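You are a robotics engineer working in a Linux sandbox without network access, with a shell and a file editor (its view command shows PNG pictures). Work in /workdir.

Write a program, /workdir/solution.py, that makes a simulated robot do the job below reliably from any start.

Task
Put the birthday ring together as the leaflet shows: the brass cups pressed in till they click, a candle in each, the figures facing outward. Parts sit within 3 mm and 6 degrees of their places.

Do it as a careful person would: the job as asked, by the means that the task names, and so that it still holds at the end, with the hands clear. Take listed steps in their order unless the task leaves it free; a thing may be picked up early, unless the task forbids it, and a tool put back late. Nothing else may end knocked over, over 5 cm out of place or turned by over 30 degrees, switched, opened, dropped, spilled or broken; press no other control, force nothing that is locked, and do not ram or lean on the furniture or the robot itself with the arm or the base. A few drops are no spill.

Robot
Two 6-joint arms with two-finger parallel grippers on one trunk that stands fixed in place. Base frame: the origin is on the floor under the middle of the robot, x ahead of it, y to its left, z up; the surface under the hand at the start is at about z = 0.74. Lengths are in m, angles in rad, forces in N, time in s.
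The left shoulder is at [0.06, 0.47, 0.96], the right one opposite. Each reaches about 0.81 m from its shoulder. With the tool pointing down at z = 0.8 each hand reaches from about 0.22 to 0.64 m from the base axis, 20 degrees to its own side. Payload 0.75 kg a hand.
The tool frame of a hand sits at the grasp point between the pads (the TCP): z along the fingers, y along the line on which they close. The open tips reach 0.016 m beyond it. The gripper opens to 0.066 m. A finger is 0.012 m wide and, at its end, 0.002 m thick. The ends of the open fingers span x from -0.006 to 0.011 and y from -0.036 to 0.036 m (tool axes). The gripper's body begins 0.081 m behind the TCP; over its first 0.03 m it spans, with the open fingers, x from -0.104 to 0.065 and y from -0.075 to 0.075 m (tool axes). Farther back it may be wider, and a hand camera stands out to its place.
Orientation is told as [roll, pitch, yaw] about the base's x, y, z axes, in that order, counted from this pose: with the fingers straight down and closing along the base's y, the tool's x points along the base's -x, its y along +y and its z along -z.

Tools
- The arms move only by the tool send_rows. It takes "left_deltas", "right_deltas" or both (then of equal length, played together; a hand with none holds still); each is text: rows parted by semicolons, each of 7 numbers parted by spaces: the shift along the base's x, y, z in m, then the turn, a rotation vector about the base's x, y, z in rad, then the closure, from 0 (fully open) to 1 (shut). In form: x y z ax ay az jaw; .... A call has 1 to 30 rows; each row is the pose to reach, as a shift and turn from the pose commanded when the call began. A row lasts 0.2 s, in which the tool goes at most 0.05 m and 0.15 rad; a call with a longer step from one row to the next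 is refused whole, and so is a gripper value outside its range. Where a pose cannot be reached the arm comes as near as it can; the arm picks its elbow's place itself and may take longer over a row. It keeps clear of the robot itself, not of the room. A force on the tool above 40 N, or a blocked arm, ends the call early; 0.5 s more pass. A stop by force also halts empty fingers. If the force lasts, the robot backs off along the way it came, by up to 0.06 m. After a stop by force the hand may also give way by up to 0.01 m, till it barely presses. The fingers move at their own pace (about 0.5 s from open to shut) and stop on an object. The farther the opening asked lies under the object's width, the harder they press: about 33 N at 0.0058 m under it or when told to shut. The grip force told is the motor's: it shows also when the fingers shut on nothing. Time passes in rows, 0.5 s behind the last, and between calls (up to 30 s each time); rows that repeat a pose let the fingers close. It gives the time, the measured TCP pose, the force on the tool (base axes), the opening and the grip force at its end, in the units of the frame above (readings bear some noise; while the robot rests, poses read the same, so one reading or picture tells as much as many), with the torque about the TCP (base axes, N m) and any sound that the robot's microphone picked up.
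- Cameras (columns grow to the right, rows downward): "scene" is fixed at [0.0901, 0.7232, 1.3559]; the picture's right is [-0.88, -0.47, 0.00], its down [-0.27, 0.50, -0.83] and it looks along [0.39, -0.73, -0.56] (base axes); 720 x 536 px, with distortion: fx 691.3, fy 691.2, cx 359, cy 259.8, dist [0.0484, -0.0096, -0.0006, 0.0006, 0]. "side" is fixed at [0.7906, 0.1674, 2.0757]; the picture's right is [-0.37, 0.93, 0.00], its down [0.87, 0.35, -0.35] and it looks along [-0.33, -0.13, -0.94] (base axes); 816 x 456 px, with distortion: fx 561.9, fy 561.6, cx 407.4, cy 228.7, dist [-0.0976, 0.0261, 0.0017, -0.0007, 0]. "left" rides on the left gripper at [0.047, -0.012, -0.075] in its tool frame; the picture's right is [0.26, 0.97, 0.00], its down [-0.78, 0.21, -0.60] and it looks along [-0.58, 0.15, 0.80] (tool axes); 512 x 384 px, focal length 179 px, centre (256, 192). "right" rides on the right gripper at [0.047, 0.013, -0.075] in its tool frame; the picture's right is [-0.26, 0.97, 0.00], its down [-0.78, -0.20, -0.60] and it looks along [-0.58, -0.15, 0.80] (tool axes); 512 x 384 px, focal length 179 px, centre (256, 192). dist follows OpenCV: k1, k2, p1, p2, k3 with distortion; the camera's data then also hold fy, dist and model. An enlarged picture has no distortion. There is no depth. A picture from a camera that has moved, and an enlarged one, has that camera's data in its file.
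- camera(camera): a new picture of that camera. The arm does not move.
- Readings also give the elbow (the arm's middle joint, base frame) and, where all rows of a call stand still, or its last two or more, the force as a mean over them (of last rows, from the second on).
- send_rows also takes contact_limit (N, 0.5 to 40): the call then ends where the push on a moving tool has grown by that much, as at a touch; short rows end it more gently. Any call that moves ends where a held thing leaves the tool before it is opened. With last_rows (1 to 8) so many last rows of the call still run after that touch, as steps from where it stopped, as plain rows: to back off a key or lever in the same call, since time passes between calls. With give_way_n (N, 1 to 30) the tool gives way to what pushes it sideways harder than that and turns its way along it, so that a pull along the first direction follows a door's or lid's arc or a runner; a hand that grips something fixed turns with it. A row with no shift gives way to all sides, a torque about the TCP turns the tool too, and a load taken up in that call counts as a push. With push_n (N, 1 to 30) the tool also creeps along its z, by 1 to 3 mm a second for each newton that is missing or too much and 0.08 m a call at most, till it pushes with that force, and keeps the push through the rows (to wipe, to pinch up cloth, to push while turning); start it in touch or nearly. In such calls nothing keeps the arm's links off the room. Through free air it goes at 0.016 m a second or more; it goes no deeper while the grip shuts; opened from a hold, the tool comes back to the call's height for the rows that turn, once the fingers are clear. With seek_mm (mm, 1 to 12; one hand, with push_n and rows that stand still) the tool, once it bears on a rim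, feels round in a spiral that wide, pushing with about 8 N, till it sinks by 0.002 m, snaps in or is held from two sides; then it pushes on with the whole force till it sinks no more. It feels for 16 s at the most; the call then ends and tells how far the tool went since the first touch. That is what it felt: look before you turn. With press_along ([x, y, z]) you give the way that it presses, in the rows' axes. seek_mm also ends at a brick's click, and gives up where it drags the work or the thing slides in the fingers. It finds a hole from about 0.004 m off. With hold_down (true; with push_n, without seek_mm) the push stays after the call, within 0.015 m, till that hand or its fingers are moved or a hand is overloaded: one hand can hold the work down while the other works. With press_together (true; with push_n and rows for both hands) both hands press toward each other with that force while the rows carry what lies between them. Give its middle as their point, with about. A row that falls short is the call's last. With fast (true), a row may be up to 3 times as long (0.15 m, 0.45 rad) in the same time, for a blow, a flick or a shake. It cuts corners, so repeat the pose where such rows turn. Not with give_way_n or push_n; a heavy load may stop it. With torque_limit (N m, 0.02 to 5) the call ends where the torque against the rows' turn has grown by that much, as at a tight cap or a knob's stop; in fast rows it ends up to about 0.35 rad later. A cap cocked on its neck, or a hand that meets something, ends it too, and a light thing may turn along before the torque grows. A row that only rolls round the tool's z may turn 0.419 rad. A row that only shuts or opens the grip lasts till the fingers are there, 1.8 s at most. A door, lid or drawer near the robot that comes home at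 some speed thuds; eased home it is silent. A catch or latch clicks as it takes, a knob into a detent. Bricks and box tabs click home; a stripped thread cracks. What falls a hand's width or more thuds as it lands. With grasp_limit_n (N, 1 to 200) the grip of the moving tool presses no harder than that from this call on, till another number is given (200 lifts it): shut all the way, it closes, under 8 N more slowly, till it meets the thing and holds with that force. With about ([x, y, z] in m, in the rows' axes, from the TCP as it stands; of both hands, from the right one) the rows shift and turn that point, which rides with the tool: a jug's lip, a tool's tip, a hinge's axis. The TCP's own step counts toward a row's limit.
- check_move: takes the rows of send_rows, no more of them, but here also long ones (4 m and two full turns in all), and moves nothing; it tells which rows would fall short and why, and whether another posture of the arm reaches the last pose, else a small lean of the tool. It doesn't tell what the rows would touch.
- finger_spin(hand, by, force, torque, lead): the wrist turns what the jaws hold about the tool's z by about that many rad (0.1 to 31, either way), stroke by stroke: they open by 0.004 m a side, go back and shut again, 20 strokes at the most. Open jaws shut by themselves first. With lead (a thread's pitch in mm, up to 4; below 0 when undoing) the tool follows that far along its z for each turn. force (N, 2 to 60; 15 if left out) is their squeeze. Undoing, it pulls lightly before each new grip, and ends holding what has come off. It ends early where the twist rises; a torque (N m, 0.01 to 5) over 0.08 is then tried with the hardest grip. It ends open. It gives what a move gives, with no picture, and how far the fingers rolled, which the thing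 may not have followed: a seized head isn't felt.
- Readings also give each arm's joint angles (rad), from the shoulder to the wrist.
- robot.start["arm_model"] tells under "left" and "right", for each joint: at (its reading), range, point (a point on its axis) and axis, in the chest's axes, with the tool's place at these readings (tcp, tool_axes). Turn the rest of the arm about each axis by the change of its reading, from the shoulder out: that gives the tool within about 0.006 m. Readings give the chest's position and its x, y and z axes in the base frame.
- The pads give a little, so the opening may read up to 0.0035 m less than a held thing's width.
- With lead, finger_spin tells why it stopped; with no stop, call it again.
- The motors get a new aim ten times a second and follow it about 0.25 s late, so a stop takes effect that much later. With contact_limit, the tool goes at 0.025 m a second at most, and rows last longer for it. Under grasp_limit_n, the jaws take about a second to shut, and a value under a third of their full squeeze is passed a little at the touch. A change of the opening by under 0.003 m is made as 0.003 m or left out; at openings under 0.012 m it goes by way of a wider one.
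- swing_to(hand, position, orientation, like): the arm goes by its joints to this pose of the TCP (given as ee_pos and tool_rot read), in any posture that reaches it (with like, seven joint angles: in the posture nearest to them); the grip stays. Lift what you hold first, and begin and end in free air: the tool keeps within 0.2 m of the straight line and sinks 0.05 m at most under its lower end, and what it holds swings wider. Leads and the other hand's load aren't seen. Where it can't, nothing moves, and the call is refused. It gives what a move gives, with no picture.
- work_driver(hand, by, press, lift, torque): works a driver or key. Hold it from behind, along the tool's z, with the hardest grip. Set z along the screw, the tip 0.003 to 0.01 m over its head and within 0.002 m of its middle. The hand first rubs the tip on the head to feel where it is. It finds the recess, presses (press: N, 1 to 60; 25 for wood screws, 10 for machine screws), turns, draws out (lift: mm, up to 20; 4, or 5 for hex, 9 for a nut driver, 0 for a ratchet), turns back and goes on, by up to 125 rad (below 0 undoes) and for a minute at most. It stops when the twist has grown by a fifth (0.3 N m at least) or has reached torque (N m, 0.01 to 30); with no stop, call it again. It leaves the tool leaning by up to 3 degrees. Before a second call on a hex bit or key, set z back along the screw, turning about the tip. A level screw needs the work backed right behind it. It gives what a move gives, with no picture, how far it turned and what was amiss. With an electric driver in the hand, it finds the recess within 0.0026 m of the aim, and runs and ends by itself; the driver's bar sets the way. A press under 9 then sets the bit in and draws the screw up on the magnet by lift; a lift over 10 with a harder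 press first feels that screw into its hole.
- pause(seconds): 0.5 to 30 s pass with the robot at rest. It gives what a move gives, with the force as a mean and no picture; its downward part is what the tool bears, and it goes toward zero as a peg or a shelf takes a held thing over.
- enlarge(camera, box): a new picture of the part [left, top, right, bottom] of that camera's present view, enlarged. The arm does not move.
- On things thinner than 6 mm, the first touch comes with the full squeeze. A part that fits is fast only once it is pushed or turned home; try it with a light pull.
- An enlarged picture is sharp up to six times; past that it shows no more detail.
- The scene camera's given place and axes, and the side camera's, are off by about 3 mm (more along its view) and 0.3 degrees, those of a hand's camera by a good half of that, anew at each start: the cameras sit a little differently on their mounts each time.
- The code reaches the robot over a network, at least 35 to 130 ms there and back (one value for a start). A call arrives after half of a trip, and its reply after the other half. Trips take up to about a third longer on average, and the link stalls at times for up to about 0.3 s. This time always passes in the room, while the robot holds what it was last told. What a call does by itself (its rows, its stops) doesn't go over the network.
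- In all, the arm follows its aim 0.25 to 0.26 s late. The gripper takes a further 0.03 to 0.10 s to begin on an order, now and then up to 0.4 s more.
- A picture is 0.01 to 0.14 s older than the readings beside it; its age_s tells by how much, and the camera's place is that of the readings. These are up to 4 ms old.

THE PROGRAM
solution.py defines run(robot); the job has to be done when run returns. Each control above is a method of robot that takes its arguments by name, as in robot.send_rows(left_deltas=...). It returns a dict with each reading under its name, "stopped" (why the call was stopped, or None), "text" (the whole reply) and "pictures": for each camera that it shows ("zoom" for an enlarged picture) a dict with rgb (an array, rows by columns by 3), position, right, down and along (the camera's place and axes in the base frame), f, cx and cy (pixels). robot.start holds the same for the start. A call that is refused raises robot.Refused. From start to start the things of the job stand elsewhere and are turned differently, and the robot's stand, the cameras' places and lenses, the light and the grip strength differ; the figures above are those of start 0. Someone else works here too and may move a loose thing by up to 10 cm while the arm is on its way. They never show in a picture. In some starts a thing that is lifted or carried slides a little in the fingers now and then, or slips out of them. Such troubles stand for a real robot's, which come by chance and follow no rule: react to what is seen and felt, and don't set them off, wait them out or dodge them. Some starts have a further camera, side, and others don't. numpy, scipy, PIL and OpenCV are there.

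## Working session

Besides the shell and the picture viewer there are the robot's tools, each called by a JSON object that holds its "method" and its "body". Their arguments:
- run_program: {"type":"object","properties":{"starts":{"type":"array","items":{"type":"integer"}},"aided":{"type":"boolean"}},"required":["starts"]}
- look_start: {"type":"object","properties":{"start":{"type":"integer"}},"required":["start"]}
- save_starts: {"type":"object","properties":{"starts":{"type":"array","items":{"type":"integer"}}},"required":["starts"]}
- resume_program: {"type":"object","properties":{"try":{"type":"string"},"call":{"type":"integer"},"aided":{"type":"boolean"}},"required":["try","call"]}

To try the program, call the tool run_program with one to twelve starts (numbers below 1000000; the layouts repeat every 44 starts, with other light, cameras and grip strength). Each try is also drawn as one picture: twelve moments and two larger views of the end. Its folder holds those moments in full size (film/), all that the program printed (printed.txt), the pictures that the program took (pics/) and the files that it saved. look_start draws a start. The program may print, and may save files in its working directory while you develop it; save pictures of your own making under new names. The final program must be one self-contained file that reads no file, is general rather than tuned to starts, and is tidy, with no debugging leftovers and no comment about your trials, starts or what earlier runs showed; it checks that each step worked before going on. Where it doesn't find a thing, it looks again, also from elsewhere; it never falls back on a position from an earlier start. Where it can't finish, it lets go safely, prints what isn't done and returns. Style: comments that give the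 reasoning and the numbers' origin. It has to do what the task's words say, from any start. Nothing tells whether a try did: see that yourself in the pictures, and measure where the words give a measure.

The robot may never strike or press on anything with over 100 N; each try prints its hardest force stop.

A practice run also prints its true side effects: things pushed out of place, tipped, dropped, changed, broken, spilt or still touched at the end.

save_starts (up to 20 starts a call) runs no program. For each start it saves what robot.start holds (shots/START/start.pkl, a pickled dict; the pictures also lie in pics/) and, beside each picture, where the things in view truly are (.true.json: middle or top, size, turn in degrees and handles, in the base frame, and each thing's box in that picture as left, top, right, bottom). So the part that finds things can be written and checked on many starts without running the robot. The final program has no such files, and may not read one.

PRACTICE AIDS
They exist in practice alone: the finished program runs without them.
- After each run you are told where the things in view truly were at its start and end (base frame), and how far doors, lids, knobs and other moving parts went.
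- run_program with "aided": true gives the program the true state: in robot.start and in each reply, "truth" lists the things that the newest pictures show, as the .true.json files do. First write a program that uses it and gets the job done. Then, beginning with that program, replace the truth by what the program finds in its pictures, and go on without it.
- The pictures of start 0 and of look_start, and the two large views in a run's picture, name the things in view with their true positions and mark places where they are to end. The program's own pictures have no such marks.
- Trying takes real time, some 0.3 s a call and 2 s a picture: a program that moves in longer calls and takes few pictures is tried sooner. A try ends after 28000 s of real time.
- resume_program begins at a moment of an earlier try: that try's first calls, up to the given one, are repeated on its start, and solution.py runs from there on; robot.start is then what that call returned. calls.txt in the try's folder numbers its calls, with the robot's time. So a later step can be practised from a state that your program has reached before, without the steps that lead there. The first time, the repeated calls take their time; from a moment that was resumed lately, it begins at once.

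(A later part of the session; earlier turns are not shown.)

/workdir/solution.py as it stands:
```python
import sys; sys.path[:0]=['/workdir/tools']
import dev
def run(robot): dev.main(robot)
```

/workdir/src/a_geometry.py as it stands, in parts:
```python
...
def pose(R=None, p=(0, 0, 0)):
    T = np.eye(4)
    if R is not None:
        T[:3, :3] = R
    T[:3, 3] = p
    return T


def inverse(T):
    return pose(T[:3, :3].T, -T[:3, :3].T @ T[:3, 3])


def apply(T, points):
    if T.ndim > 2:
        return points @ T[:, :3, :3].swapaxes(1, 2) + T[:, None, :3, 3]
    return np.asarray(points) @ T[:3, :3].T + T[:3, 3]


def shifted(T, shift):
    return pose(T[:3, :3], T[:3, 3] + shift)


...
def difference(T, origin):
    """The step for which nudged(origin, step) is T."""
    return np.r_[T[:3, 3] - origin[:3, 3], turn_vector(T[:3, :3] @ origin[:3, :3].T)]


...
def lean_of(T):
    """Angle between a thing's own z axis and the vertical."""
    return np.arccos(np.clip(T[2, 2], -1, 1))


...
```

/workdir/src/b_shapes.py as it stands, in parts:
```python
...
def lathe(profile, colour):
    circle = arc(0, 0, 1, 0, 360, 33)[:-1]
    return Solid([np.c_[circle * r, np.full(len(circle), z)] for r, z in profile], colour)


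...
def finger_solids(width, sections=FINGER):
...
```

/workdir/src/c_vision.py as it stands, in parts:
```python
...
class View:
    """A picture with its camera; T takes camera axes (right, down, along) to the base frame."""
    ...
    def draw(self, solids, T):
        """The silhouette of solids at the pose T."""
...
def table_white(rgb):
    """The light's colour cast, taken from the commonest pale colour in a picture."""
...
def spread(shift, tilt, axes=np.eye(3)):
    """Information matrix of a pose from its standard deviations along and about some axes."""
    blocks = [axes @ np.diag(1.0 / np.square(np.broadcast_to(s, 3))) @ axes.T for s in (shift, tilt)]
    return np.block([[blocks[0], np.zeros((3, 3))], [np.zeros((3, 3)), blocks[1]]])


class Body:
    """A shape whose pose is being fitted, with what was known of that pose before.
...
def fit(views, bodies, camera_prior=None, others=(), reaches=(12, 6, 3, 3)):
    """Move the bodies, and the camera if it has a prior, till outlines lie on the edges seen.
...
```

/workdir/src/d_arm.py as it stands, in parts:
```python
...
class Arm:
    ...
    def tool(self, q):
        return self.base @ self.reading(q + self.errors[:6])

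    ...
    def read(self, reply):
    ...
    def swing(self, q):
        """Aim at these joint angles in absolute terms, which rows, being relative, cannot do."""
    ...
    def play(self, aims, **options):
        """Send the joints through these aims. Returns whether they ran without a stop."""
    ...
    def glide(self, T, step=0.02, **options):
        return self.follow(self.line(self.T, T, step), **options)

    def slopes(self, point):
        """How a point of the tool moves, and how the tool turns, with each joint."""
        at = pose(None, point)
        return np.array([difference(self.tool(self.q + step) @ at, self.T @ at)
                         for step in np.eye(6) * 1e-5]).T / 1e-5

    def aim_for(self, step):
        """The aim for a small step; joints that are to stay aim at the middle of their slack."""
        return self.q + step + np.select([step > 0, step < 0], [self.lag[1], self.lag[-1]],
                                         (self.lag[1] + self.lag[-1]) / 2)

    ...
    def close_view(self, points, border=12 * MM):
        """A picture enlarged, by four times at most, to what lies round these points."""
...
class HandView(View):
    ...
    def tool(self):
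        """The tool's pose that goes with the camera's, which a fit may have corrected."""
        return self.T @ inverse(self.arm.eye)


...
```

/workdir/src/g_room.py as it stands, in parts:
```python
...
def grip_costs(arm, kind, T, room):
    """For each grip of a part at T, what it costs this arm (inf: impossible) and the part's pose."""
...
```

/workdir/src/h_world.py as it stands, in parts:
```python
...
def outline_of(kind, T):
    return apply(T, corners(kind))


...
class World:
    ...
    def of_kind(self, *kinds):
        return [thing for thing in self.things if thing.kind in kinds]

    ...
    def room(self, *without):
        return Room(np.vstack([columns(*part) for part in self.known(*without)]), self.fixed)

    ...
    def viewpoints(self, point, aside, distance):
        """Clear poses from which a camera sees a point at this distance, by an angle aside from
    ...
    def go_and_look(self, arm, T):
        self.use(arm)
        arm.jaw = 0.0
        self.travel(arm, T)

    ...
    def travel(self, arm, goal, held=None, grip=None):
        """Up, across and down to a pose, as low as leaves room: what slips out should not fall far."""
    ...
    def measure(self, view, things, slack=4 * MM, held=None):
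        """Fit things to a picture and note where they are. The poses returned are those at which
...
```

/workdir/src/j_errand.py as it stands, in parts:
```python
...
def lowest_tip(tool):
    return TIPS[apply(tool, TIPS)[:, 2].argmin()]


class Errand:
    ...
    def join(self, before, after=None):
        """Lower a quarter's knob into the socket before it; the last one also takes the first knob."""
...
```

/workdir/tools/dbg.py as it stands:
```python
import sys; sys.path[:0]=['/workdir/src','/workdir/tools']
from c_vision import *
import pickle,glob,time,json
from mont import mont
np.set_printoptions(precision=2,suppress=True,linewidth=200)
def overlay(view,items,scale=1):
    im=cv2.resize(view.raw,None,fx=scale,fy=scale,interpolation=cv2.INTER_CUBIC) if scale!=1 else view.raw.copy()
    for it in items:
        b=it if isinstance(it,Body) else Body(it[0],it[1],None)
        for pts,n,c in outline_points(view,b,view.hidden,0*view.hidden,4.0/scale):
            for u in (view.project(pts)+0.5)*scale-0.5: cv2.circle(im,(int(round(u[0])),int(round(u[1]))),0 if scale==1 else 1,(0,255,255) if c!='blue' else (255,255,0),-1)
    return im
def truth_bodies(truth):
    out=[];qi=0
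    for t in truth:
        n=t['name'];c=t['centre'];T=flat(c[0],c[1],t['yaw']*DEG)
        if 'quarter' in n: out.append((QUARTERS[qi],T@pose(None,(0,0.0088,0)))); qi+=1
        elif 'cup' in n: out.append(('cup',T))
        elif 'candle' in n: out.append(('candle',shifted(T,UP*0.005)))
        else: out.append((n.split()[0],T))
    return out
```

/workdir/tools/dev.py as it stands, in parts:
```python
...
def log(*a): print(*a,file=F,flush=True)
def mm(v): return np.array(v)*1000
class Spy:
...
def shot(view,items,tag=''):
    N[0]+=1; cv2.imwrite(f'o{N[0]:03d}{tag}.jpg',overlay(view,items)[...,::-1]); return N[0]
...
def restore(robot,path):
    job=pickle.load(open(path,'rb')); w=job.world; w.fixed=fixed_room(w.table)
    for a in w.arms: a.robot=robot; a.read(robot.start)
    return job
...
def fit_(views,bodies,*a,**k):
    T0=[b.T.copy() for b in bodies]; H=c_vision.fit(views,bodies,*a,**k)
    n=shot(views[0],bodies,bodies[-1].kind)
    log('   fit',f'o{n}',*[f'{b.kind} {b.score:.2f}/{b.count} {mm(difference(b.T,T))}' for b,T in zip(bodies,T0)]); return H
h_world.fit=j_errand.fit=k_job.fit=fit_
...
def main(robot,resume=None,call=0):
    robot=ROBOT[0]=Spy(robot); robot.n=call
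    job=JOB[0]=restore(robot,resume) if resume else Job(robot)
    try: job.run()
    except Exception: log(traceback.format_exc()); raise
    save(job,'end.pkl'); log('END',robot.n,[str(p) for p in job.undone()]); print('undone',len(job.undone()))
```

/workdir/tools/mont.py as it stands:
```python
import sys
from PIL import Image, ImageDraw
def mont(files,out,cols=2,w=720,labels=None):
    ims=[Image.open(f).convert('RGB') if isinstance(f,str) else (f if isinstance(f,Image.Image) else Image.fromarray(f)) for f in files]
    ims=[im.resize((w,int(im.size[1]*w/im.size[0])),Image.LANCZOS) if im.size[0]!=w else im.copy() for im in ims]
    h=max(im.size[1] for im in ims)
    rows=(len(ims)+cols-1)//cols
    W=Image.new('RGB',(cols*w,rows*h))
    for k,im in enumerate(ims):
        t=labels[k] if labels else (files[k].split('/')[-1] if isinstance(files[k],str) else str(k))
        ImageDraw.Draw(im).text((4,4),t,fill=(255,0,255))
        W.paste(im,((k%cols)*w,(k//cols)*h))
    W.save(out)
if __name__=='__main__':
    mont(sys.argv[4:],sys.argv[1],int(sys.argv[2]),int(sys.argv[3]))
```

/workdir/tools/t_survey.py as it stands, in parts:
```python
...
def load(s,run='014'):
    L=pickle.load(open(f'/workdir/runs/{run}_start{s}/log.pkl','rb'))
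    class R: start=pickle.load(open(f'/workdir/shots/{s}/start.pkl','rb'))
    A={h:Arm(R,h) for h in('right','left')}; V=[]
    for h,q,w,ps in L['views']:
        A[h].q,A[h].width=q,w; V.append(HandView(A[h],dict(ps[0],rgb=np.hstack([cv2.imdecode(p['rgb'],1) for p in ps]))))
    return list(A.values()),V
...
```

```bash
cd /workdir; cut -c1-210 runs/023_start0/log.txt | head -190
```

```text
   find blue 18 [99 98 0.538,0.017] [58 34 0.478,0.034]
   find green 18 [99 98 0.515,0.258] [59 36 0.521,0.194]
   find yellow 18 [99 97 0.330,-0.033] [56 16 0.332,0.031]
   find red 18 [99 99 0.314,0.255] [54 23 0.374,0.283]
   find five 18 [100 78 0.477,-0.052]
   find flower 18 [98 83 0.517,-0.355] [63 16 0.499,-0.381 L]
   find heart 18 [99 81 0.349,-0.147]
   find cup 18 [97 99 0.440,0.127] [98 98 0.401,-0.272] [96 99 0.372,-0.336] [93 97 0.272,-0.259] [94 95 0.364,0.138] [95 75 0.507,-0.498 L]
   find candle 18 [98 87 0.563,-0.109] [98 79 0.565,-0.266] [99 77 0.564,-0.186] [99 75 0.564,-0.226] [99 74 0.563,-0.147] [50 23 0.564,-0.111 L]
SURVEY blue 0.538,0.017 y-174; green 0.515,0.258 y-63; yellow 0.330,-0.033 y106; red 0.314,0.255 y37; five 0.477,-0.052 y118; flower 0.517,-0.355 y4; heart 0.349,-0.147 y25; cup 0.440,0.127; cup 0.401,-0.272; c
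STEP call 64 t 99 the blue quarter ring [356.  44.] 180
  pick yellow left lean 0 w 44.0 final False [330.2 -33.1] -> [410. 215.]
   fit o1 yellow 0.97/274 [-0.1  0.4  0.  -0.8 -0.1 -0.9]
PRINT Trying again: the yellow quarter cannot be reached by the fingers.
GIVE UP holds False w 58.0
FIND AGAIN yellow quarter call 72
   find yellow 3 [99 56 0.329,-0.034] [55 17 0.339,0.036]
STEP call 83 t 162 the blue quarter ring [356.  44.] 180
  pick yellow left lean 0 w 44.0 final False [328.8 -33.6] -> [410. 215.]
   fit o2 yellow 0.94/299 [  1.5   1.1   0.   -0.7  -0.1 -10.6]
   fit o3 yellow 0.99/203 [ -0.4  -0.6  -0.4 -11.9   3.   -2.4]
  picked True w 44.8
   fit o4 yellow 0.97/203 [0.  0.1 0.  1.1 0.1 2.4]
   sink 1 calls, to seat 1.8 went [ 0.5 -0.8 -1.7 -1.3 -3.8  0.9] F [-12.7, 9.6, 17.1]
   fit o5 yellow 0.95/273 [ 0.6 -0.2  0.   0.1  0.5 -5.5]
STEP call 101 t 198 the blue quarter ring [356.  44.] 180
  pick cup left lean 0 w 25.0 final False [439.7 127.2] -> [500. 125.]
   fit o6 cup 0.73/132 [-0.1  0.2 -0.  -0.  -0.   2.7]
   fit o7 cup 0.90/102 [  2.   -0.9  -0.1 -17.7 -33.2  -0.7]
  picked True w 23.0
   fit o8 cup 0.93/102 [ 0.   0.  -0.   1.  -0.6 -0.2]
   sink 1 calls, to seat 1.1 went [-0.   0.1 -2.9 -0.   0.  -0.1] F [-5.8, 4.0, 11.5]
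   fit o9 cup 0.78/136 [-0.9 -0.2 -0.   0.  -0.   1.4]
STEP call 116 t 216 the blue quarter ring [356.  44.] 180
  pick cup left lean 0 w 25.0 final False [364.  137.8] -> [275. 320.]
   fit o10 cup 0.79/129 [-0.2  0.3 -0.  -0.  -0.  -0.9]
   fit o11 cup 0.87/98 [  0.4  -0.9   0.3 -22.   -5.1  -0.3]
  picked True w 22.1
   fit o12 cup 0.80/97 [ 0.1 -0.  -0.  -1.8 -3.4  0.1]
   sink 2 calls, to seat 3.0 went [  3.3  -1.9  -5.8  -9.8 -17.5   1.5] F [-5.9, 3.9, 27.1]
   fit o13 cup 0.15/130 [ 0.1 -0.3  0.   0.  -0.   2.7]
   fit o14 cup 0.75/141 [-4.7  2.8 -0.  -0.  -0.1  1.3]
STEP call 131 t 237 the blue quarter ring [356.  44.] 180
  pick blue left lean -24 w 44.0 final True [538.1  16.7] -> [356. -38.]
   fit o15 blue 0.92/286 [-0.  -0.7 -0.   0.   0.1 -0.8]
   fit o16 blue 0.92/241 [  1.1  -0.1   0.1  -8.8 -12.9  13. ]
  picked True w 44.8
   fit o17 blue 0.94/243 [ 0.2 -0.  -0.1 -2.  -2.6  0.9]
   sink 2 calls, to seat 1.3 went [ 1.1 -0.8 -3.1 -5.1 -6.2 -2.7] F [-5.9, 13.7, 14.5]
   fit o18 blue 0.94/281 [-1.   0.2 -0.   0.1  0.  -0.5]
STEP call 147 t 262 the green quarter ring [355.   44.6] 180
  pick green left lean -8 w 44.0 final True [515.3 258. ] -> [437.   44.5]
   fit o19 green 0.97/322 [ 0.6 -0.5  0.   0.5  0.5 -4.2]
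   fit o20 green 0.98/292 [ 0.4  0.3 -0.1 -1.8  8.4 -9.3]
  picked True w 44.8
   fit o21 blue 1.00/106 [ 0.   1.2 -0.   0.1 -0.1 -0.7]
   fit o22 green 0.99/291 [-0.1 -0.  -0.1 -1.4  5.2 -1.5]
   dip 7 calls [-0.6  0.9 -3.3  7.6  6.1  0.9] F [-13.9, 14.0, 4.4]
   sink 3 calls, to seat 14.0 went [  1.7  -1.8 -13.6  -9.7  -8.1  -2.4] F [-8.8, 9.8, 11.5]
   fit o23 blue 0.97/30 [  0.6   0.7  -0.    0.    0.  -13.1] green 0.97/294 [ 1.5 -0.7  0.   0.2  0.5 -6.9]
STEP call 174 t 296 the yellow quarter ring [356.7  46.4] 179
  pick yellow left lean 0 w 44.0 final True [411.9 211. ] -> [357.2 127.6]
   fit o24 yellow 0.97/325 [ 1.  -0.1  0.  -0.1  0.6 -7. ]
   fit o25 yellow 0.98/284 [-0.3  0.4 -0.5 -2.5  9.1  0. ]
  picked True w 44.8
   fit o26 green 1.00/137 [-0.5  0.4 -0.   0.  -0.1  3.9]
   fit o27 yellow 1.00/283 [ 0.   0.  -0.1 -3.   1.6  0.3]
   dip 5 calls [ 0.3 -0.8 -1.  -2.8  2.5 -1.7] F [-3.9, 5.3, 6.9]
   sink 3 calls, to seat 16.1 went [ -0.5   0.3 -16.6   6.3   8.1  -5.4] F [-14.2, 15.8, 21.1]
   fit o28 green 0.92/36 [ 0.4 -0.3 -0.  -0.   0.   0.5] yellow 0.97/295 [ 0.4 -0.3  0.  -0.1  0.6 -6.5]
STEP call 198 t 324 the red quarter ring [356.6  46.5] 179
  pick red left lean 0 w 44.0 final True [314.4 254.7] -> [274.   46.3]
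   fit o29 red 0.95/319 [ 0.1 -0.1  0.   0.1 -0.1 -3.2]
   fit o30 red 0.94/309 [-0.8  0.2 -0.1  7.7  5.4  1.8]
  picked True w 45.0
   fit o31 yellow 0.96/186 [-1.3 -0.1  0.  -0.1  0.2  1.3]
   fit o32 blue 0.94/135 [ 0.5 -1.1  0.   0.1  0.   1.9]
   fit o33 red 0.96/310 [-0.  -0.1  0.1  2.5  2.5  1.5]
   dip 3 calls [ 0.5 -0.7 -2.2  6.2 -0.1  2.5] F [-5.6, 11.6, 6.8]
   sink 3 calls, to seat 14.7 went [ -0.8   1.5 -16.1   8.2   6.   -4.5] F [-5.9, 12.1, 16.8]
   fit o34 yellow 0.95/88 [-1.6  1.4 -0.  -0.1 -0.2 -4.2] red 0.99/279 [-0.1  1.   0.   0.3 -0.1 23.8]
STEP call 224 t 359 a cup in the blue quarter ring [354.1  46.7] 179
  pick cup left lean -8 w 25.0 final True [498.8 126.7] -> [321.8 -28.6]
   fit o35 cup 0.87/130 [-0.2  0.1 -0.  -0.  -0.  -3.1]
   fit o36 cup 0.83/100 [-0.7  0.8  0.8  8.9 11.7  0.4]
  picked True w 22.0
   fit o37 cup 0.58/69 [-0.2  0.4  0.3  7.4  4.1  0. ]
   fit o38 cup 0.57/69 [-0.6  0.8  0.8  6.6  5.1 -0. ]
   fit o39 blue 0.96/139 [ 1.7 -1.5  0.   0.2  0.1 -7.9]
   dip 5 calls [-0.   0.9 -2.1  2.7  2.1  1. ] F [-10.1, 17.9, 4.2]
   sink 2 calls, to seat 6.9 went [ 0.4 -0.8 -8.1 -1.7 -1.  -0.4] F [-4.6, 9.6, 10.3]
   fit o40 blue 0.99/158 [-0.1  0.9  0.   0.2  0.2  3.3] cup 0.91/77 [-0.2  0.2 -0.9 -5.9 -6.4  4. ]
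  inspected [  -0.7    0.6   -1.3    3.7    7.2 -513.3]
STEP call 243 t 381 a cup in the blue quarter ring [356.2  46.1] 179
   fit o41 blue 0.99/162 [ -1.3   0.4   0.    0.1   0.1 -14.1]
   dip 3 calls [ 0.2  0.2 -1.4 -2.5  2.3  1.7] F [-6.0, 9.7, 2.8]
    >> 249 send_rows heard: snap
   press 20.0 clicked True [ 0.   0.2 -0.6 -2.2  3.3  0.3]
STEP call 250 t 390 a cup in the green quarter ring [356.   46.6] 178
  pick cup right lean 16 w 25.0 final True [ 401.  -271.9] -> [430.1  13.8]
   fit o42 cup 1.00/119 [-0.7 -1.1 -0.   0.   0.   3.2]
   fit o43 cup 1.00/101 [ 0.3 -0.7  0.3 -0.2 -6.5  0.5]
  picked True w 23.8
   fit o44 cup 1.00/62 [  0.2   0.1  -0.1   3.7 -11.4   0. ]
   fit o45 green 0.92/168 [ 0.5  2.2  0.   0.   0.1 -1.7]
   dip 3 calls [-0.7 -0.7 -1.6  4.1  4.8 -4.8] F [-0.6, 0.9, 5.3]
   sink 2 calls, to seat 7.4 went [ 0.5  0.7 -7.2  4.7 -2.7  4.6] F [-6.0, -7.7, 10.4]
   fit o46 green 0.91/161 [  0.2   0.3   0.   -0.2   0.1 -10.8] cup 1.00/98 [  0.1  -0.1  -0.6 -14.1 -13.1   3.4]
  inspected [  -0.2    0.3   -0.1   -0.4  -16.3 2376.3]
STEP call 270 t 424 a cup in the green quarter ring [356.6  49. ] 178
   fit o47 green 0.99/164 [ 0.2 -0.1  0.  -0.1  0.2  3.8]
   dip 9 calls [ -0.7  -0.4  -3.4  -4.6   1.8 -10.1] F [-10.0, -13.6, 2.9]
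    >> 282 send_rows heard: snap
    >> 282 send_rows stopped in row 7 (right hand): the force on the tool passed its limit at 40 N (the readings are from after the stop); the commanded pose is now the measured one
   press 20.0 clicked True [ -5.2  -3.2  -2.4  10.3  38.8 -24.8]
STEP call 283 t 438 a cup in the green quarter ring [356.8  49. ] 178
  pick cup left lean 0 w 25.0 final True [273.9 320.1] -> [431.5  79. ]
   fit o48 cup 0.75/134 [ 0.1  0.3 -0.  -0.  -0.   7.7]
   fit o49 cup 0.65/110 [  0.6   0.2  -0.2  -1.9 -11.2  -1.5]
   fit o50 cup 0.64/111 [  1.2  -0.1  -0.6 -14.2 -32.6  -1.8]
  picked True w 22.1
   fit o51 cup 0.88/77 [-0.2  0.3 -0.  15.9 14.8 -0.3]
   fit o52 green 0.90/146 [-3.1 -2.8  0.  -0.   0.1 -9.6]
   dip 9 calls [  1.3   0.7  -2.2  24.1  20.2 -18.4] F [-18.4, 17.2, 5.6]
   sink 2 calls, to seat 6.8 went [ 0.2 -0.2 -8.2 -0.9  3.7 -1.2] F [-8.9, 8.5, 14.1]
   fit o53 green 0.95/170 [ 0.1  0.2  0.  -0.  -0.  -4.2] cup 1.00/82 [  0.    0.4   0.2 -18.  -24.   -0.2]
  inspected [   -0.2     0.5    -0.3    -6.7     1.  -2624.9]
STEP call 314 t 483 a cup in the green quarter ring [353.8  46.4] 178
   fit o54 green 0.89/141 [ 0.1  0.8  0.  -0.1  0.2  8.4]
   dip 4 calls [-0.5  0.5 -1.4  6.8  4.1 -3. ] F [-13.6, 14.2, 2.0]
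    >> 321 send_rows heard: snap
   press 20.0 clicked True [-1.4  0.9 -1.9  2.6  5.8  0.1]
STEP call 322 t 494 a cup in the yellow quarter ring [354.   47.2] 178
  pick cup right lean 24 w 25.0 final True [ 272.1 -258.9] -> [321.4 122.4]
   fit o55 cup 1.00/116 [-0.1  0.2 -0.  -0.   0.  -2.4]
   fit o56 cup 1.00/101 [ 0.6 -0.4  0.5  2.3 -1.2 -0.7]
  picked True w 23.8
   fit o57 cup 0.89/64 [ 0.   0.   0.1  0.5 -0.1  0. ]
   fit o58 yellow 0.99/97 [  0.8   2.5   0.    0.    0.1 -18.7]
   dip 9 calls [-0.9 -0.6 -3.7  1.2  5.6 -7.1] F [2.4, 7.6, 5.2]
   sink 2 calls, to seat 5.3 went [ 0.7  2.5 -7.1 13.1 -3.8  3.5] F [0.6, 3.5, 10.4]
   fit o59 yellow 0.97/106 [ 0.5  1.2  0.   0.1  0.1 -9.1] cup 0.89/99 [  0.   -0.6  -3.4  -2.8 -16.6   8.7]
  inspected [ -0.5   0.2  -1.    4.8 -16.3 561.7]
STEP call 348 t 532 a cup in the yellow quarter ring [355.3  50.9] 178
   fit o60 yellow 0.78/218 [-0.4 -2.   0.  -0.   0.4 19.1]
   dip 9 calls [-1.  -1.  -3.  -1.   3.4  7.7] F [-12.8, -27.1, 5.5]
    >> 361 send_rows stopped in row 8 (right hand): the force on the tool passed its limit at 40 N (the readings are from after the stop); the commanded pose is now the measured one
   press 20.0 clicked False [ -1.5  -3.2  -0.5 -14.8   6.   -0.5]
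   fit o61 yellow 0.78/241 [-0.5 -0.6  0.  -0.   0.3  3. ]
   dip 9 calls [ -0.5  -1.8  -3.   -1.6  -4.6 -13.7] F [4.0, 7.7, 5.3]
    >> 376 send_rows stopped in row 6 (right hand): the force on the tool passed its limit at 40 N (the readings are from after the stop); the commanded pose is now the measured one
   press 26.0 clicked False [-0.9 -2.  -0.8 -6.2 11.7 -9.3]
   fit o62 yellow 0.78/233 [-0.6 -1.   0.  -0.   0.3  4.3]
   dip 9 calls [-1.3 -2.2 -3.5 -0.7 10.5  9.4] F [-9.9, -19.1, 5.8]
    >> 391 send_rows heard: snap
    >> 391 send_rows stopped in row 8 (right hand): the force on the tool passed its limit at 41 N (the readings are from after the stop); the commanded pose is now the measured one
   press 32.0 clicked True [ -1.9  -5.   -1.  -28.    6.1   3.1]
STEP call 392 t 583 a cup in the red quarter ring [353.8  47.2] 178
  pick cup right lean -8 w 25.0 final True [ 372.3 -336.5] -> [277.1  78. ]
   fit o63 cup 0.74/140 [-1.7 -1.  -0.   0.  -0.  -1.1]
   fit o64 cup 0.77/111 [  0.7  -0.5   0.1   1.2 -19.    0.5]
   fit o65 cup 0.92/110 [   2.3    0.3   -0.1   35.4 -106.2    1.6]
  picked True w 23.4
   fit o66 cup 0.44/73 [ 0.1 -0.1 -0.  -8.6  2.4  0.4]
   fit o67 cup 0.46/70 [  0.1  -0.3  -0.7 -41.4  14.7   0.7]
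PRINT Trying again: the cup cannot be made out in the fingers.
GIVE UP holds True w 22.3
   dip 2 calls [-1.1  0.1 -2.2 -2.1  8.7 -1. ] F [-1.0, -1.8, 5.7]
   sink 3 calls, to seat 12.8 went [  1.5   1.9 -13.    5.   -9.5   7.9] F [-2.2, -2.2, 21.8]
STEP call 416 t 624 a cup in the red quarter ring [353.8  47.2] 178
  pick cup right lean -8 w 25.0 final True [ 370.3 -337.5] -> [277.1  78. ]
   fit o68 cup 0.72/140 [-3.7 -0.1  0.   0.  -0.1  1. ]
   fit o69 cup 0.81/104 [  1.1  -0.4  -0.    4.8 -28.9   1.1]
  picked True w 22.1
   fit o70 cup 0.42/73 [ 0.1  0.  -0.  -3.5  0.5  0. ]
   fit o71 cup 0.46/72 [ 0.2  0.3 -0.3  1.3 -1.2  0. ]
PRINT Trying again: the cup cannot be made out in the fingers.
GIVE UP holds True w 22.1
   dip 7 calls [-2.8 -1.5 -4.4 -8.9 18.   0.2] F [-2.9, -3.2, 6.9]
   sink 2 calls, to seat 10.6 went [ -0.1   0.3 -10.8  -1.    4.1   1.4] F [-9.4, -3.3, 21.6]
STEP call 439 t 658 a cup in the red quarter ring [353.8  47.2] 178
  pick cup right lean -8 w 25.0 final True [ 366.2 -337.6] -> [277.1  78. ]
   fit o72 cup 0.73/141 [-3.5 -1.4 -0.   0.  -0.   1.8]
   fit o73 cup 0.79/102 [  1.   -0.4   0.7   4.5 -24.3   0.9]
   fit o74 cup 0.88/104 [   1.8    0.3    1.5   39.7 -116.1    0.8]
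  picked True w 22.1
   fit o75 cup 0.37/70 [ 0.   0.   0.1 -1.3  0.3  0. ]
   fit o76 cup 0.41/69 [ -0.1  -0.4   0.4 -13.7   5.2   0.1]
PRINT Trying again: the cup cannot be made out in the fingers.
GIVE UP holds True w 22.1
```

```bash
cd /workdir/runs/023_start0 && rm -f /tmp/a.png && python ../../tools/mont.py /tmp/a.png 3 512 o042*.jpg o043*.jpg o044*.jpg o063*.jpg o064*.jpg o066*.jpg o006*.jpg o036*.jpg o037*.jpg && echo ok
```

```text
ok
```

View /tmp/a.png

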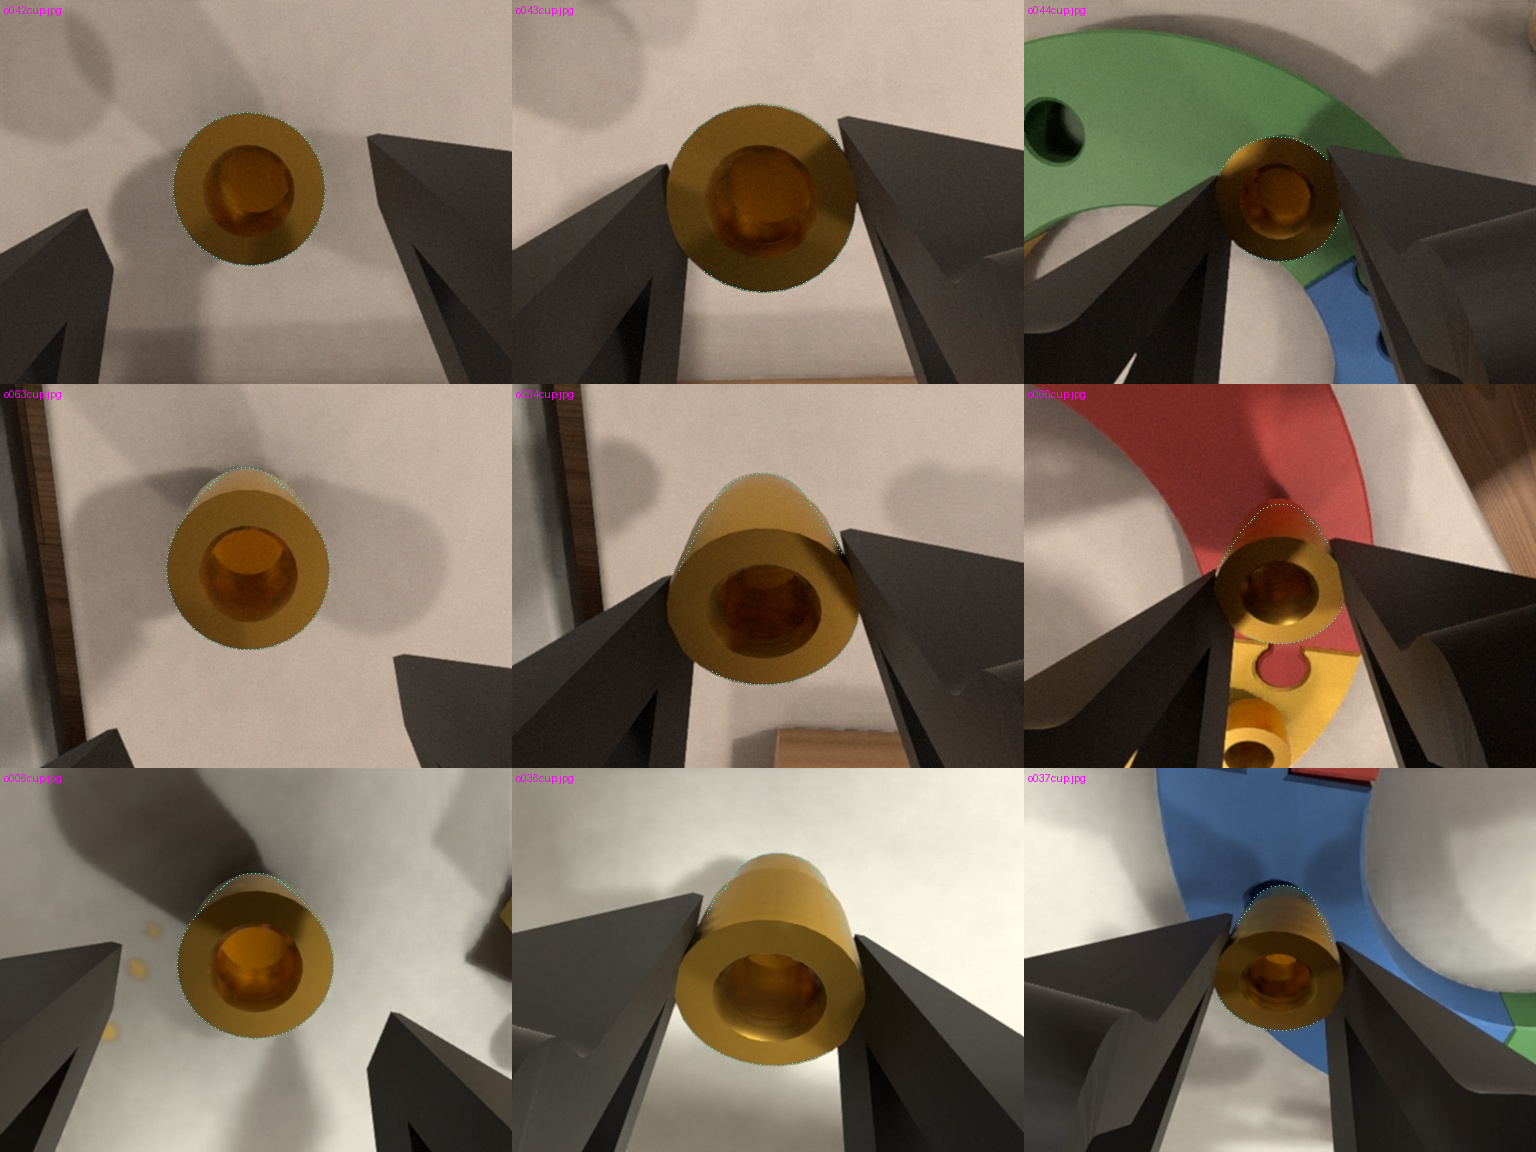

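```bash
cd /workdir
cat > /tmp/t.py <<'EOF'
import pickle,numpy as np
np.set_printoptions(precision=1,suppress=True,linewidth=200)
R=pickle.load(open('/workdir/runs/019_start0/r.pkl','rb'))
for j in (0,2):
    print('joint',j,'(wanted, got, aim-q before, after)')
    print(' '.join('(%.0f %.0f|%.0f %.0f)'%tuple(x[j]*1e3 for x in r) for r in R[:70] if r[0][j]!=0))
    for s in (1,-1):
        a=np.array([[x[j]*1e3 for x in r] for r in R if r[0][j]*s>0]); print(s,len(a),'mean',a.mean(0),'sd got-wanted',(a[:,1]-a[:,0]).std().round(1))
print('other joints sd',np.std([r[1] for r in R],0)*1e3)
EOF
python /tmp/t.py; ls runs/023_start0/pics | sed -n '1,5p;150,156p'
```

```text
joint 0 (wanted, got, aim-q before, after)
(-1 -2|2 -2) (2 4|-2 2) (-2 -5|2 -0) (3 5|-0 2) (-2 -3|2 -2) (-2 -2|2 -2) (1 3|2 1) (-2 -0|1 -4) (-2 -2|-4 -2) (-3 -3|-2 -3) (1 2|-3 2) (-1 -3|-1 -0) (2 0|-0 5) (3 3|5 3) (2 4|6 2) (-2 -3|2 -2) (1 0|-2 5) (-1 -4|5 -0) (2 5|-0 1) (-2 -3|1 -3) (1 -0|0 5) (1 0|-0 5) (2 0|5 6) (1 3|6 2) (-2 -1|2 -3) (2 0|-1 5) (1 0|5 5) (1 1|5 4) (1 1|5 5) (1 -0|5 5) (1 1|5 4) (2 2|-0 4) (-2 -1|-3 -2) (1 5|-2 0) (-2 -1|0 -3) (-1 -0|-3 -2) (-1 -1|-2 -2) (1 -0|2 5) (1 0|5 5) (1 1|5 4) (1 0|1 4) (1 3|-3 2) (-2 0|2 -4) (-2 -0|-4 -3) (-2 -0|-3 -3) (-2 0|-3 -3) (-2 -2|-3 -1) (1 0|3 4) (-2 0|1 -4) (-1 -1|-4 -1) (1 3|-1 1) (-1 -1|1 -2) (-2 -2|-3 -2)
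1 52 mean [1.3 1.2 1.5 3. ] sd got-wanted 1.4
-1 37 mean [-1.6 -1.6 -0.8 -2.2] sd got-wanted 1.5
joint 2 (wanted, got, aim-q before, after)
(-8 -9|2 -11) (-4 -3|-11 -13) (1 1|-4 1) (-12 -8|-6 -17) (-6 -2|-17 -16) (-5 1|-16 -19) (-4 -1|-19 -16) (-4 -0|-16 -16) (-4 1|-16 -17) (-7 -3|2 -16) (-4 0|-16 -17) (-3 -1|-17 -14) (-2 1|-14 -15) (-2 -1|-15 -13) (-8 -13|2 -8) (3 1|-8 3) (3 1|3 3) (2 0|3 3) (-6 -13|4 -7) (6 11|-7 -3) (-14 -7|-1 -22) (-7 -4|-22 -18) (-3 0|-18 -18) (-2 -3|-18 -14) (2 2|-6 0) (-13 -10|-19 -19) (-4 -0|-19 -20) (-3 -2|-20 -17) (-7 -2|6 -20) (-4 -6|-20 -14) (-8 -5|-2 -19) (-3 -3|-19 -16) (-2 1|-16 -18) (-13 -6|0 -23) (-4 -5|-23 -14) (-4 -4|-9 -13) (-10 -0|-3 -23) (-10 -8|-23 -15) (-4 -1|-15 -16) (3 2|-5 1) (-8 -6|2 -17) (-5 -8|7 -12) (3 1|-12 4) (-1 -8|-6 -9) (4 3|-9 4) (3 3|4 2) (-10 -17|3 -10) (6 3|-10 5) (3 2|5 3) (-12 -10|1 -19) (-8 -12|2 -13) (4 0|-13 5) (3 7|5 -2) (-3 -1|-2 -19) (-3 -0|-19 -20) (-2 -6|-20 -14) (-8 -11|3 -13)
1 36 mean [ 3.8  2.2 -3.3  3. ] sd got-wanted 3.1
-1 71 mean [ -6.   -5.1  -9.5 -15.6] sd got-wanted 3.8
other joints sd [1.8 1.3 5.3 2.  2.  3.2]
000_left.json
000_left.png
000_right.json
000_right.png
000_scene.json
228_zoom.png
231_zoom.json
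231_zoom.png
236_zoom.json
236_zoom.png
238_zoom.json
238_zoom.png
```

```bash
cd /workdir && cat > /tmp/t.py <<'EOF'
import sys; sys.path[:0]=['/workdir/src','/workdir/tools']
from i_plan import *
import pickle,glob,json
from dbg import overlay,mont
from PIL import Image
class R: start=pickle.load(open('shots/0/start.pkl','rb'))
fs=sorted(glob.glob('runs/023_start0/pics/*_zoom.png')); ns=[int(f.split('/')[-1][:3]) for f in fs]
items=[(101,'left',0),(116,'left',0),(224,'left',-8),(283,'left',0),(392,'right',-8),(416,'right',-8),(439,'right',-8),(250,'right',16)]
V=[]
for c,name,lean in items:
    f=[f for f,n in zip(fs,ns) if n>c][1]; j=json.load(open(f[:-3]+'json')); j['rgb']=np.array(Image.open(f).convert('RGB'))
    v=View(j,table_white(j['rgb'])); a=Arm(R,name); tool=v.T@inverse(a.mount); v.hidden=cv2.dilate(v.draw(finger_solids(.023),tool),np.ones((21,21),np.uint8))
    g=[g for g in GRIPS['cup'] if g.lean==lean][0]; V.append((v,tool@inverse(g.T)))
def trial(prof):
    SOLIDS['cup']=[lathe(prof,'brass')]; out=[]
    for v,T in V:
        b=Body('cup',T,spread(3*MM,0.1)); fit([v],[b],None,(),(24,12,6,3,3)); out.append(b)
    return out
for peg in ([(7,0),(8,1),(8,10)],[(8,0),(8,10)],[(7,0),(8,2),(8,10)]):
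  for r in (10,10.5,11,11.5,12):
    B=trial(peg+[(r,10),(12.5,25)]); print(peg,r,np.round([b.score for b in B],2),np.mean([b.score for b in B]).round(3),[int(lean_of(inverse(T)@b.T)*1000) for b,(v,T) in zip(B,V)])
mont([cv2.resize(v.raw[60:330,130:400],None,fx=2,fy=2,interpolation=cv2.INTER_CUBIC) for v,T in V[:6]],'/tmp/a.png',3,540)
EOF
rm -f /tmp/a.png; python /tmp/t.py
```

```text
[(7, 0), (8, 1), (8, 10)] 10 [0.1  0.32 0.   1.   0.25 0.13 0.44 0.16] 0.302 [13, 14, 10, 159, 19, 10, 11, 17]
[(7, 0), (8, 1), (8, 10)] 10.5 [0.1  0.36 0.   0.91 0.24 0.14 0.4  0.16] 0.289 [14, 21, 10, 155, 13, 10, 14, 17]
[(7, 0), (8, 1), (8, 10)] 11 [0.09 0.36 0.   0.71 0.24 0.13 0.38 0.18] 0.261 [13, 29, 10, 129, 23, 10, 23, 17]
[(7, 0), (8, 1), (8, 10)] 11.5 [0.1  0.34 0.   0.57 0.27 0.13 0.36 0.15] 0.24 [13, 25, 10, 66, 32, 10, 26, 26]
[(7, 0), (8, 1), (8, 10)] 12 [0.15 0.53 0.   0.54 0.28 0.26 0.32 0.17] 0.283 [14, 51, 10, 77, 23, 25, 28, 13]
[(8, 0), (8, 10)] 10 [0.1  0.35 0.   0.87 0.24 0.12 0.46 0.18] 0.288 [11, 23, 10, 145, 14, 10, 11, 17]
[(8, 0), (8, 10)] 10.5 [0.1  0.35 0.   0.89 0.24 0.12 0.39 0.18] 0.283 [13, 17, 10, 167, 13, 10, 17, 17]
[(8, 0), (8, 10)] 11 [0.09 0.35 0.   0.57 0.22 0.14 0.38 0.16] 0.239 [13, 34, 10, 102, 10, 10, 26, 22]
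[(8, 0), (8, 10)] 11.5 [0.09 0.33 0.   0.6  0.25 0.16 0.37 0.17] 0.247 [14, 18, 10, 79, 13, 11, 25, 18]
[(8, 0), (8, 10)] 12 [0.1  0.53 0.   0.53 0.24 0.15 0.35 0.17] 0.26 [13, 53, 10, 65, 26, 12, 27, 18]
[(7, 0), (8, 2), (8, 10)] 10 [0.1  0.33 0.   1.   0.21 0.13 0.43 0.18] 0.296 [14, 28, 10, 155, 21, 11, 11, 15]
[(7, 0), (8, 2), (8, 10)] 10.5 [0.15 0.33 0.   0.91 0.23 0.15 0.41 0.18] 0.294 [15, 21, 10, 151, 21, 10, 15, 15]
[(7, 0), (8, 2), (8, 10)] 11 [0.09 0.34 0.   0.68 0.23 0.16 0.38 0.15] 0.253 [14, 18, 10, 121, 13, 10, 24, 17]
[(7, 0), (8, 2), (8, 10)] 11.5 [0.12 0.24 0.   0.58 0.27 0.21 0.34 0.17] 0.243 [12, 19, 10, 68, 26, 26, 26, 18]
[(7, 0), (8, 2), (8, 10)] 12 [0.11 0.53 0.   0.53 0.26 0.23 0.36 0.18] 0.273 [14, 65, 10, 82, 39, 11, 27, 15]
```

```bash
cd /workdir && python - <<'EOF'
p='tools/dev.py'; s=open(p).read()
s=s.replace('''    T0=[b.T.copy() for b in bodies]; H=c_vision.fit(views,bodies,*a,**k)
    n=shot(views[0],bodies,bodies[-1].kind)
''','''    T0=[b.T.copy() for b in bodies]; v=views[0]
    rec=pickle.dumps(dict(raw=cv2.imencode('.jpg',v.raw,[1,96])[1],hidden=cv2.imencode('.png',v.hidden)[1],T=v.T,f=v.f,centre=v.centre,white=v.arm.white,bodies=bodies,args=a,tool=v.tool,arm=v.arm.name))
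    H=c_vision.fit(views,bodies,*a,**k)
    n=shot(views[0],bodies,bodies[-1].kind); open(f'v{n:03d}.pkl','wb').write(rec)
''')
open(p,'w').write(s)
open('tools/dbg.py','a').write('''
def loadfit(path):
    d=pickle.load(open(path,'rb')); T=d['T']
    v=View(dict(right=T[:3,0],down=T[:3,1],along=T[:3,2],position=T[:3,3],f=d['f'],cx=d['centre'][0]+.5,cy=d['centre'][1]+.5,rgb=cv2.imdecode(d['raw'],1)),d['white'])
    v.hidden=cv2.imdecode(d['hidden'],0); v.tool=d['tool']; return v,d['bodies'],d['args']
''')
EOF
cat > solution.py <<'EOF'
import sys; sys.path[:0]=['/workdir/tools']
from dev import *
def run(robot):
    robot=ROBOT[0]=Spy(robot); job=restore(robot,'/workdir/runs/023_start0/j392.pkl'); w=job.world
    cup=[t for t in w.of_kind('cup') if not t.seated][0]; mid=apply(cup.T,UP*.012)
    for aside,d in ((55*DEG,.22),(36*DEG,.17)):
        vp=w.viewpoints(mid,aside,d); vp.sort(key=lambda o:-o[2][2]); log(len(vp))
        for a,T,s in vp[:12:3]:
            w.go_and_look(a,T)
            try: w.measure(a.close_view(outline_of('cup',cup.T)),[cup])
            except Trouble: pass
    for place,ai,lean in ((job.places[7],0,24),(job.places[7],0,40),(job.places[7],1,0),(job.places[5],0,16),(job.places[5],0,32),(job.places[4],0,0)):
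        c=place.thing; a=w.arms[ai]; cs,ps=grip_costs(a,'cup',c.T,w.room(c)); i=min((i for i,g in enumerate(GRIPS['cup']) if abs(g.lean)==lean),key=lambda i:cs[i])
        tool=ps[i]@GRIPS['cup'][i].T; tip=lowest_tip(tool); w.use(a); a.jaw=1-18*MM/OPEN
        on=lambda T,h: shifted(tool,apply(T,UP*(CUP_HEIGHT+h))-apply(tool,tip))
        w.travel(a,on(c.T,.018)); T,=w.measure(a.close_view(outline_of('cup',c.T),.03),[c.base])
        a.dip(on(T@place.seat,2*MM),tip); log('q',a.q.round(2).tolist(),'lag',mm(a.lag[1]),mm(a.lag[-1]))
        F=lambda:(np.array(a.reply[a.name+'_ft_force']),np.array(a.reply[a.name+'_ft_torque']).tolist())
        P=a.T@pose(None,tip); step=a.slopes(tip)[:3].T@(-UP*14)/STIFFNESS; step*=np.abs(step)>.003; log(' before',*F(),mm(a.aim-a.q),'step',mm(step))
        a.play([a.aim_for(step*s) for s in (.3,.6,1,1,1)]); log(' pressed',*F(),mm(a.aim-a.q),mm(difference(a.T@pose(None,tip),P)))
        a.swing(a.aim_for(np.zeros(6))); a.glide(on(T@place.seat,.018),.006)
EOF
```

```text
(no output)
```

{"method": "resume_program", "body": {"try": "023_start0", "call": 392}}

```text
start 0: the program ran to its end; ended at 760 s after 97 calls; force stops 4, the hardest at 41 N; side effects: none; picture: runs/024_start0/film.png
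truly, at the start (base frame, m): ring quarter middle [0.537, 0.026, 0.749], turned -174.0 degrees; ring quarter middle [0.508, 0.255, 0.749], turned -63.0 degrees; ring quarter middle [0.338, -0.029, 0.749], turned 105.0 degrees; ring quarter middle [0.32, 0.249, 0.749], turned 37.0 degrees; birthday candle middle [0.562, -0.109, 0.785], turned 180.0 degrees; birthday candle middle [0.562, -0.148, 0.785], turned 180.0 degrees; birthday candle middle [0.562, -0.187, 0.785], turned 180.0 degrees; birthday candle middle [0.562, -0.226, 0.785], turned 180.0 degrees; birthday candle middle [0.562, -0.265, 0.785], turned 180.0 degrees; heart figure middle [0.348, -0.146, 0.764], turned 26.0 degrees; flower figure middle [0.517, -0.357, 0.768], turned 3.0 degrees; five figure middle [0.476, -0.051, 0.771], turned -64.0 degrees; brass candle cup middle [0.44, 0.129, 0.752], turned 69.0 degrees; brass candle cup middle [0.364, 0.139, 0.752], turned -6.0 degrees; brass candle cup middle [0.271, -0.258, 0.752], turned 144.0 degrees; brass candle cup middle [0.371, -0.336, 0.752], turned -170.0 degrees
truly, at the end (base frame, m): ring quarter middle [0.348, -0.032, 0.749], turned 180.0 degrees; ring quarter middle [0.422, 0.042, 0.749], turned -91.0 degrees; ring quarter middle [0.35, 0.116, 0.749], turned 0.0 degrees; ring quarter middle [0.276, 0.043, 0.749], turned 89.0 degrees; birthday candle middle [0.562, -0.109, 0.785], turned 180.0 degrees; birthday candle middle [0.562, -0.148, 0.785], turned 180.0 degrees; birthday candle middle [0.562, -0.187, 0.785], turned 180.0 degrees; birthday candle middle [0.562, -0.226, 0.785], turned 180.0 degrees; birthday candle middle [0.562, -0.265, 0.785], turned 180.0 degrees; heart figure middle [0.348, -0.146, 0.764], turned 26.0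 degrees; flower figure middle [0.517, -0.357, 0.768], turned 3.0 degrees; five figure middle [0.476, -0.051, 0.771], turned -64.0 degrees; brass candle cup middle [0.316, -0.034, 0.761], turned 55.0 degrees; brass candle cup middle [0.425, 0.073, 0.761], turned 25.0 degrees; brass candle cup middle [0.318, 0.119, 0.761], turned -47.0 degrees; brass candle cup middle [0.371, -0.336, 0.752], turned -170.0 degrees
```

```bash
cd /workdir && cut -c1-220 runs/024_start0/log.txt; rm -f /tmp/a.png; python tools/mont.py /tmp/a.png 4 400 runs/024_start0/o00[1-9]*.jpg runs/024_start0/o01[0-2]*.jpg
```

```text
11
   fit o1 cup 0.98/81 [ -1.3  -0.1  -0.   -0.   -0.  -23.1]
   fit o2 cup 0.88/84 [ 0.4 -1.  -0.   0.   0.  -4.8]
   fit o3 cup 0.96/83 [-0.4  1.7 -0.  -0.  -0.1 -3.3]
   fit o4 cup 0.92/85 [-0.8  1.5 -0.  -0.   0.   0.2]
12
   fit o5 cup 0.93/95 [-0.  -2.1 -0.   0.  -0.  -3.7]
   fit o6 cup 0.89/96 [ 0.9 -1.5 -0.   0.1 -0.  -4.4]
   fit o7 cup 0.87/95 [ 1.   1.1 -0.   0.   0.   1.2]
   fit o8 cup 0.89/96 [ -1.4   1.   -0.   -0.   -0.  -17.1]
   fit o9 yellow 0.98/121 [-1.9 -0.7  0.   0.1 -0.1  5.3]
   dip 4 calls [-0.5 -1.4 -4.7 -9.2  1.8  3. ] F [-3.8, -7.0, 4.5]
q [1.16, 0.96, 0.97, -0.06, 0.83, -2.81] lag [ 1.5 -2.9 -4.1  2.9  0.6  0.8] [ -3.9 -35.7  -8.2  -0.9  -1.5  -4.5]
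 before [-3.8 -7.   4.5] [0.04, -0.12, 0.0] [-0.3 -6.6 -3.9 -1.4 -1.3  1.4] step [ 0.  33.9 22.3 32.1 29.8  0. ]
 pressed [10.6 23.1 15. ] [0.02, -0.47, 0.18] [ 2.6 28.4 19.8 14.  23.9  1.7] [-1.2 -1.2 -2.  -0.6 19.5 -9.1]
   fit o10 yellow 0.95/129 [-2.1 -0.8  0.  -0.   0.1  4. ]
   dip 9 calls [ -0.9  -1.6  -3.5 -14.7   4.3   3.2] F [-3.3, -9.5, 6.0]
q [1.19, 0.84, 1.33, -0.5, 0.38, -2.38] lag [ 1.9 -3.3 -4.3  2.9  0.8  4.4] [ -3.9 -41.8 -10.1  -4.6  -2.9  -4.5]
 before [-3.3 -9.5  6. ] [0.0, 0.0, 0.01] [-1.1 -4.2 -6.8 -3.6 -1.5  4.2] step [ 0.  33.7 23.1 48.4 35.1  0. ]
 pressed [ 5.7 16.1 15.3] [0.1, -0.25, 0.13] [-0.7 31.9 19.5 24.4 24.  -2.5] [ -0.9  -1.8  -0.7   0.1  21.  -23. ]
   fit o11 yellow 0.96/188 [ 1.3 -2.   0.   0.   0.   9.2]
   dip 7 calls [ 0.5  1.6 -3.  14.1 -7.3 -0.3] F [-5.6, 7.8, 4.6]
q [0.93, 0.55, 1.73, 0.01, 0.86, -0.04] lag [  1.1 -21.6  12.    6.2   2.4  -1.9] [ -9.  -48.   -0.6   1.2 -18.1  -4.2]
 before [-5.6  7.8  4.6] [0.04, -0.05, -0.06] [ -3.8 -20.5   3.3  10.8  -4.5  -8.5] step [ 0.  22.9 14.   0.  -0.  -0. ]
 pressed [ 5.4 -8.7 21.4] [0.17, 0.46, 0.03] [-3.8 -1.  25.4  3.8 -7.1 -4. ] [-0.2  0.4 -1.1  1.6  1.1  1. ]
   fit o12 green 1.00/139 [ 1.   1.2  0.   0.   0.1 29.9]
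   dip 6 calls [ -0.2  -1.   -2.2 -11.6   8.3  -6.1] F [-5.1, -5.9, 5.1]
q [0.94, 0.92, 1.0, -0.09, 1.02, -2.5] lag [ 2.  -7.3 -0.8  2.7  1.9  5.1] [ -3.7 -38.8  -6.9  -2.5  -3.5  -5. ]
 before [-5.1 -5.9  5.1] [-0.12, 0.05, 0.0] [-0.7 -5.7 -4.7 -0.2  0.3  0.3] step [ 0.  31.8 20.1 43.  16.   0. ]
 pressed [18.6 23.8 14.9] [-0.56, -0.09, 0.12] [ 3.9 19.5 14.  15.9 18.3  2.5] [ -3.8  -1.   -5.5   7.2  28.3 -13. ]
   fit o13 green 0.99/129 [-1.6  0.5  0.  -0.1 -0.  -0.6]
   dip 8 calls [-0.5 -0.8 -3.2 -1.9  4.4 -0.8] F [0.3, -0.6, 4.0]
q [1.07, 0.95, 1.03, -0.51, 1.05, -1.68] lag [ 2.6 -6.7  0.7  2.7  2.5  6.6] [ -3.7 -42.9  -6.9  -6.4  -3.8  -4.2]
 before [ 0.3 -0.6  4. ] [-0.34, 0.03, -0.12] [-0.6 -7.5 -1.7 -3.3 -1.3 -0.2] step [  0.   31.3  19.3 134.9   0.    0. ]
 pressed [ 6.4 -0.6 20.2] [-0.63, -0.58, 0.16] [18.7 32.  18.5 51.6  6.2  8.9] [ -3.6  -1.5  -3.7  44.   65.7 -44. ]
   fit o14 blue 0.07/192 [  0.9  -1.9   0.    0.    0.  -48. ]
   fit o15 blue 0.85/203 [-0.3 -5.2  0.   0.1  0.2 34.9]
   dip 3 calls [-0.3  0.   1.6  3.4 -2.3 -1.7] F [3.0, 4.0, 5.0]
q [1.0, 0.73, 1.34, 0.1, 1.08, 0.1] lag [ 2.7 -9.3  1.1  3.5  3.3  4.3] [ -4.4 -47.1  -6.5  -5.8  -3.9  -5.7]
 before [3. 4. 5.] [-0.2, 0.02, 0.04] [-1.8  0.2 -3.6 -0.8 -0.4 -0.8] step [ 0.  26.5 15.8 -0.  -0.  -0. ]
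 pressed [ 8.2 13.6 16. ] [-0.39, 0.2, 0.11] [ 0.5  8.9  2.6 -1.4  0.9  1. ] [ -2.8  -5.9  -7.7 -18.2  11.2   0.1]
```

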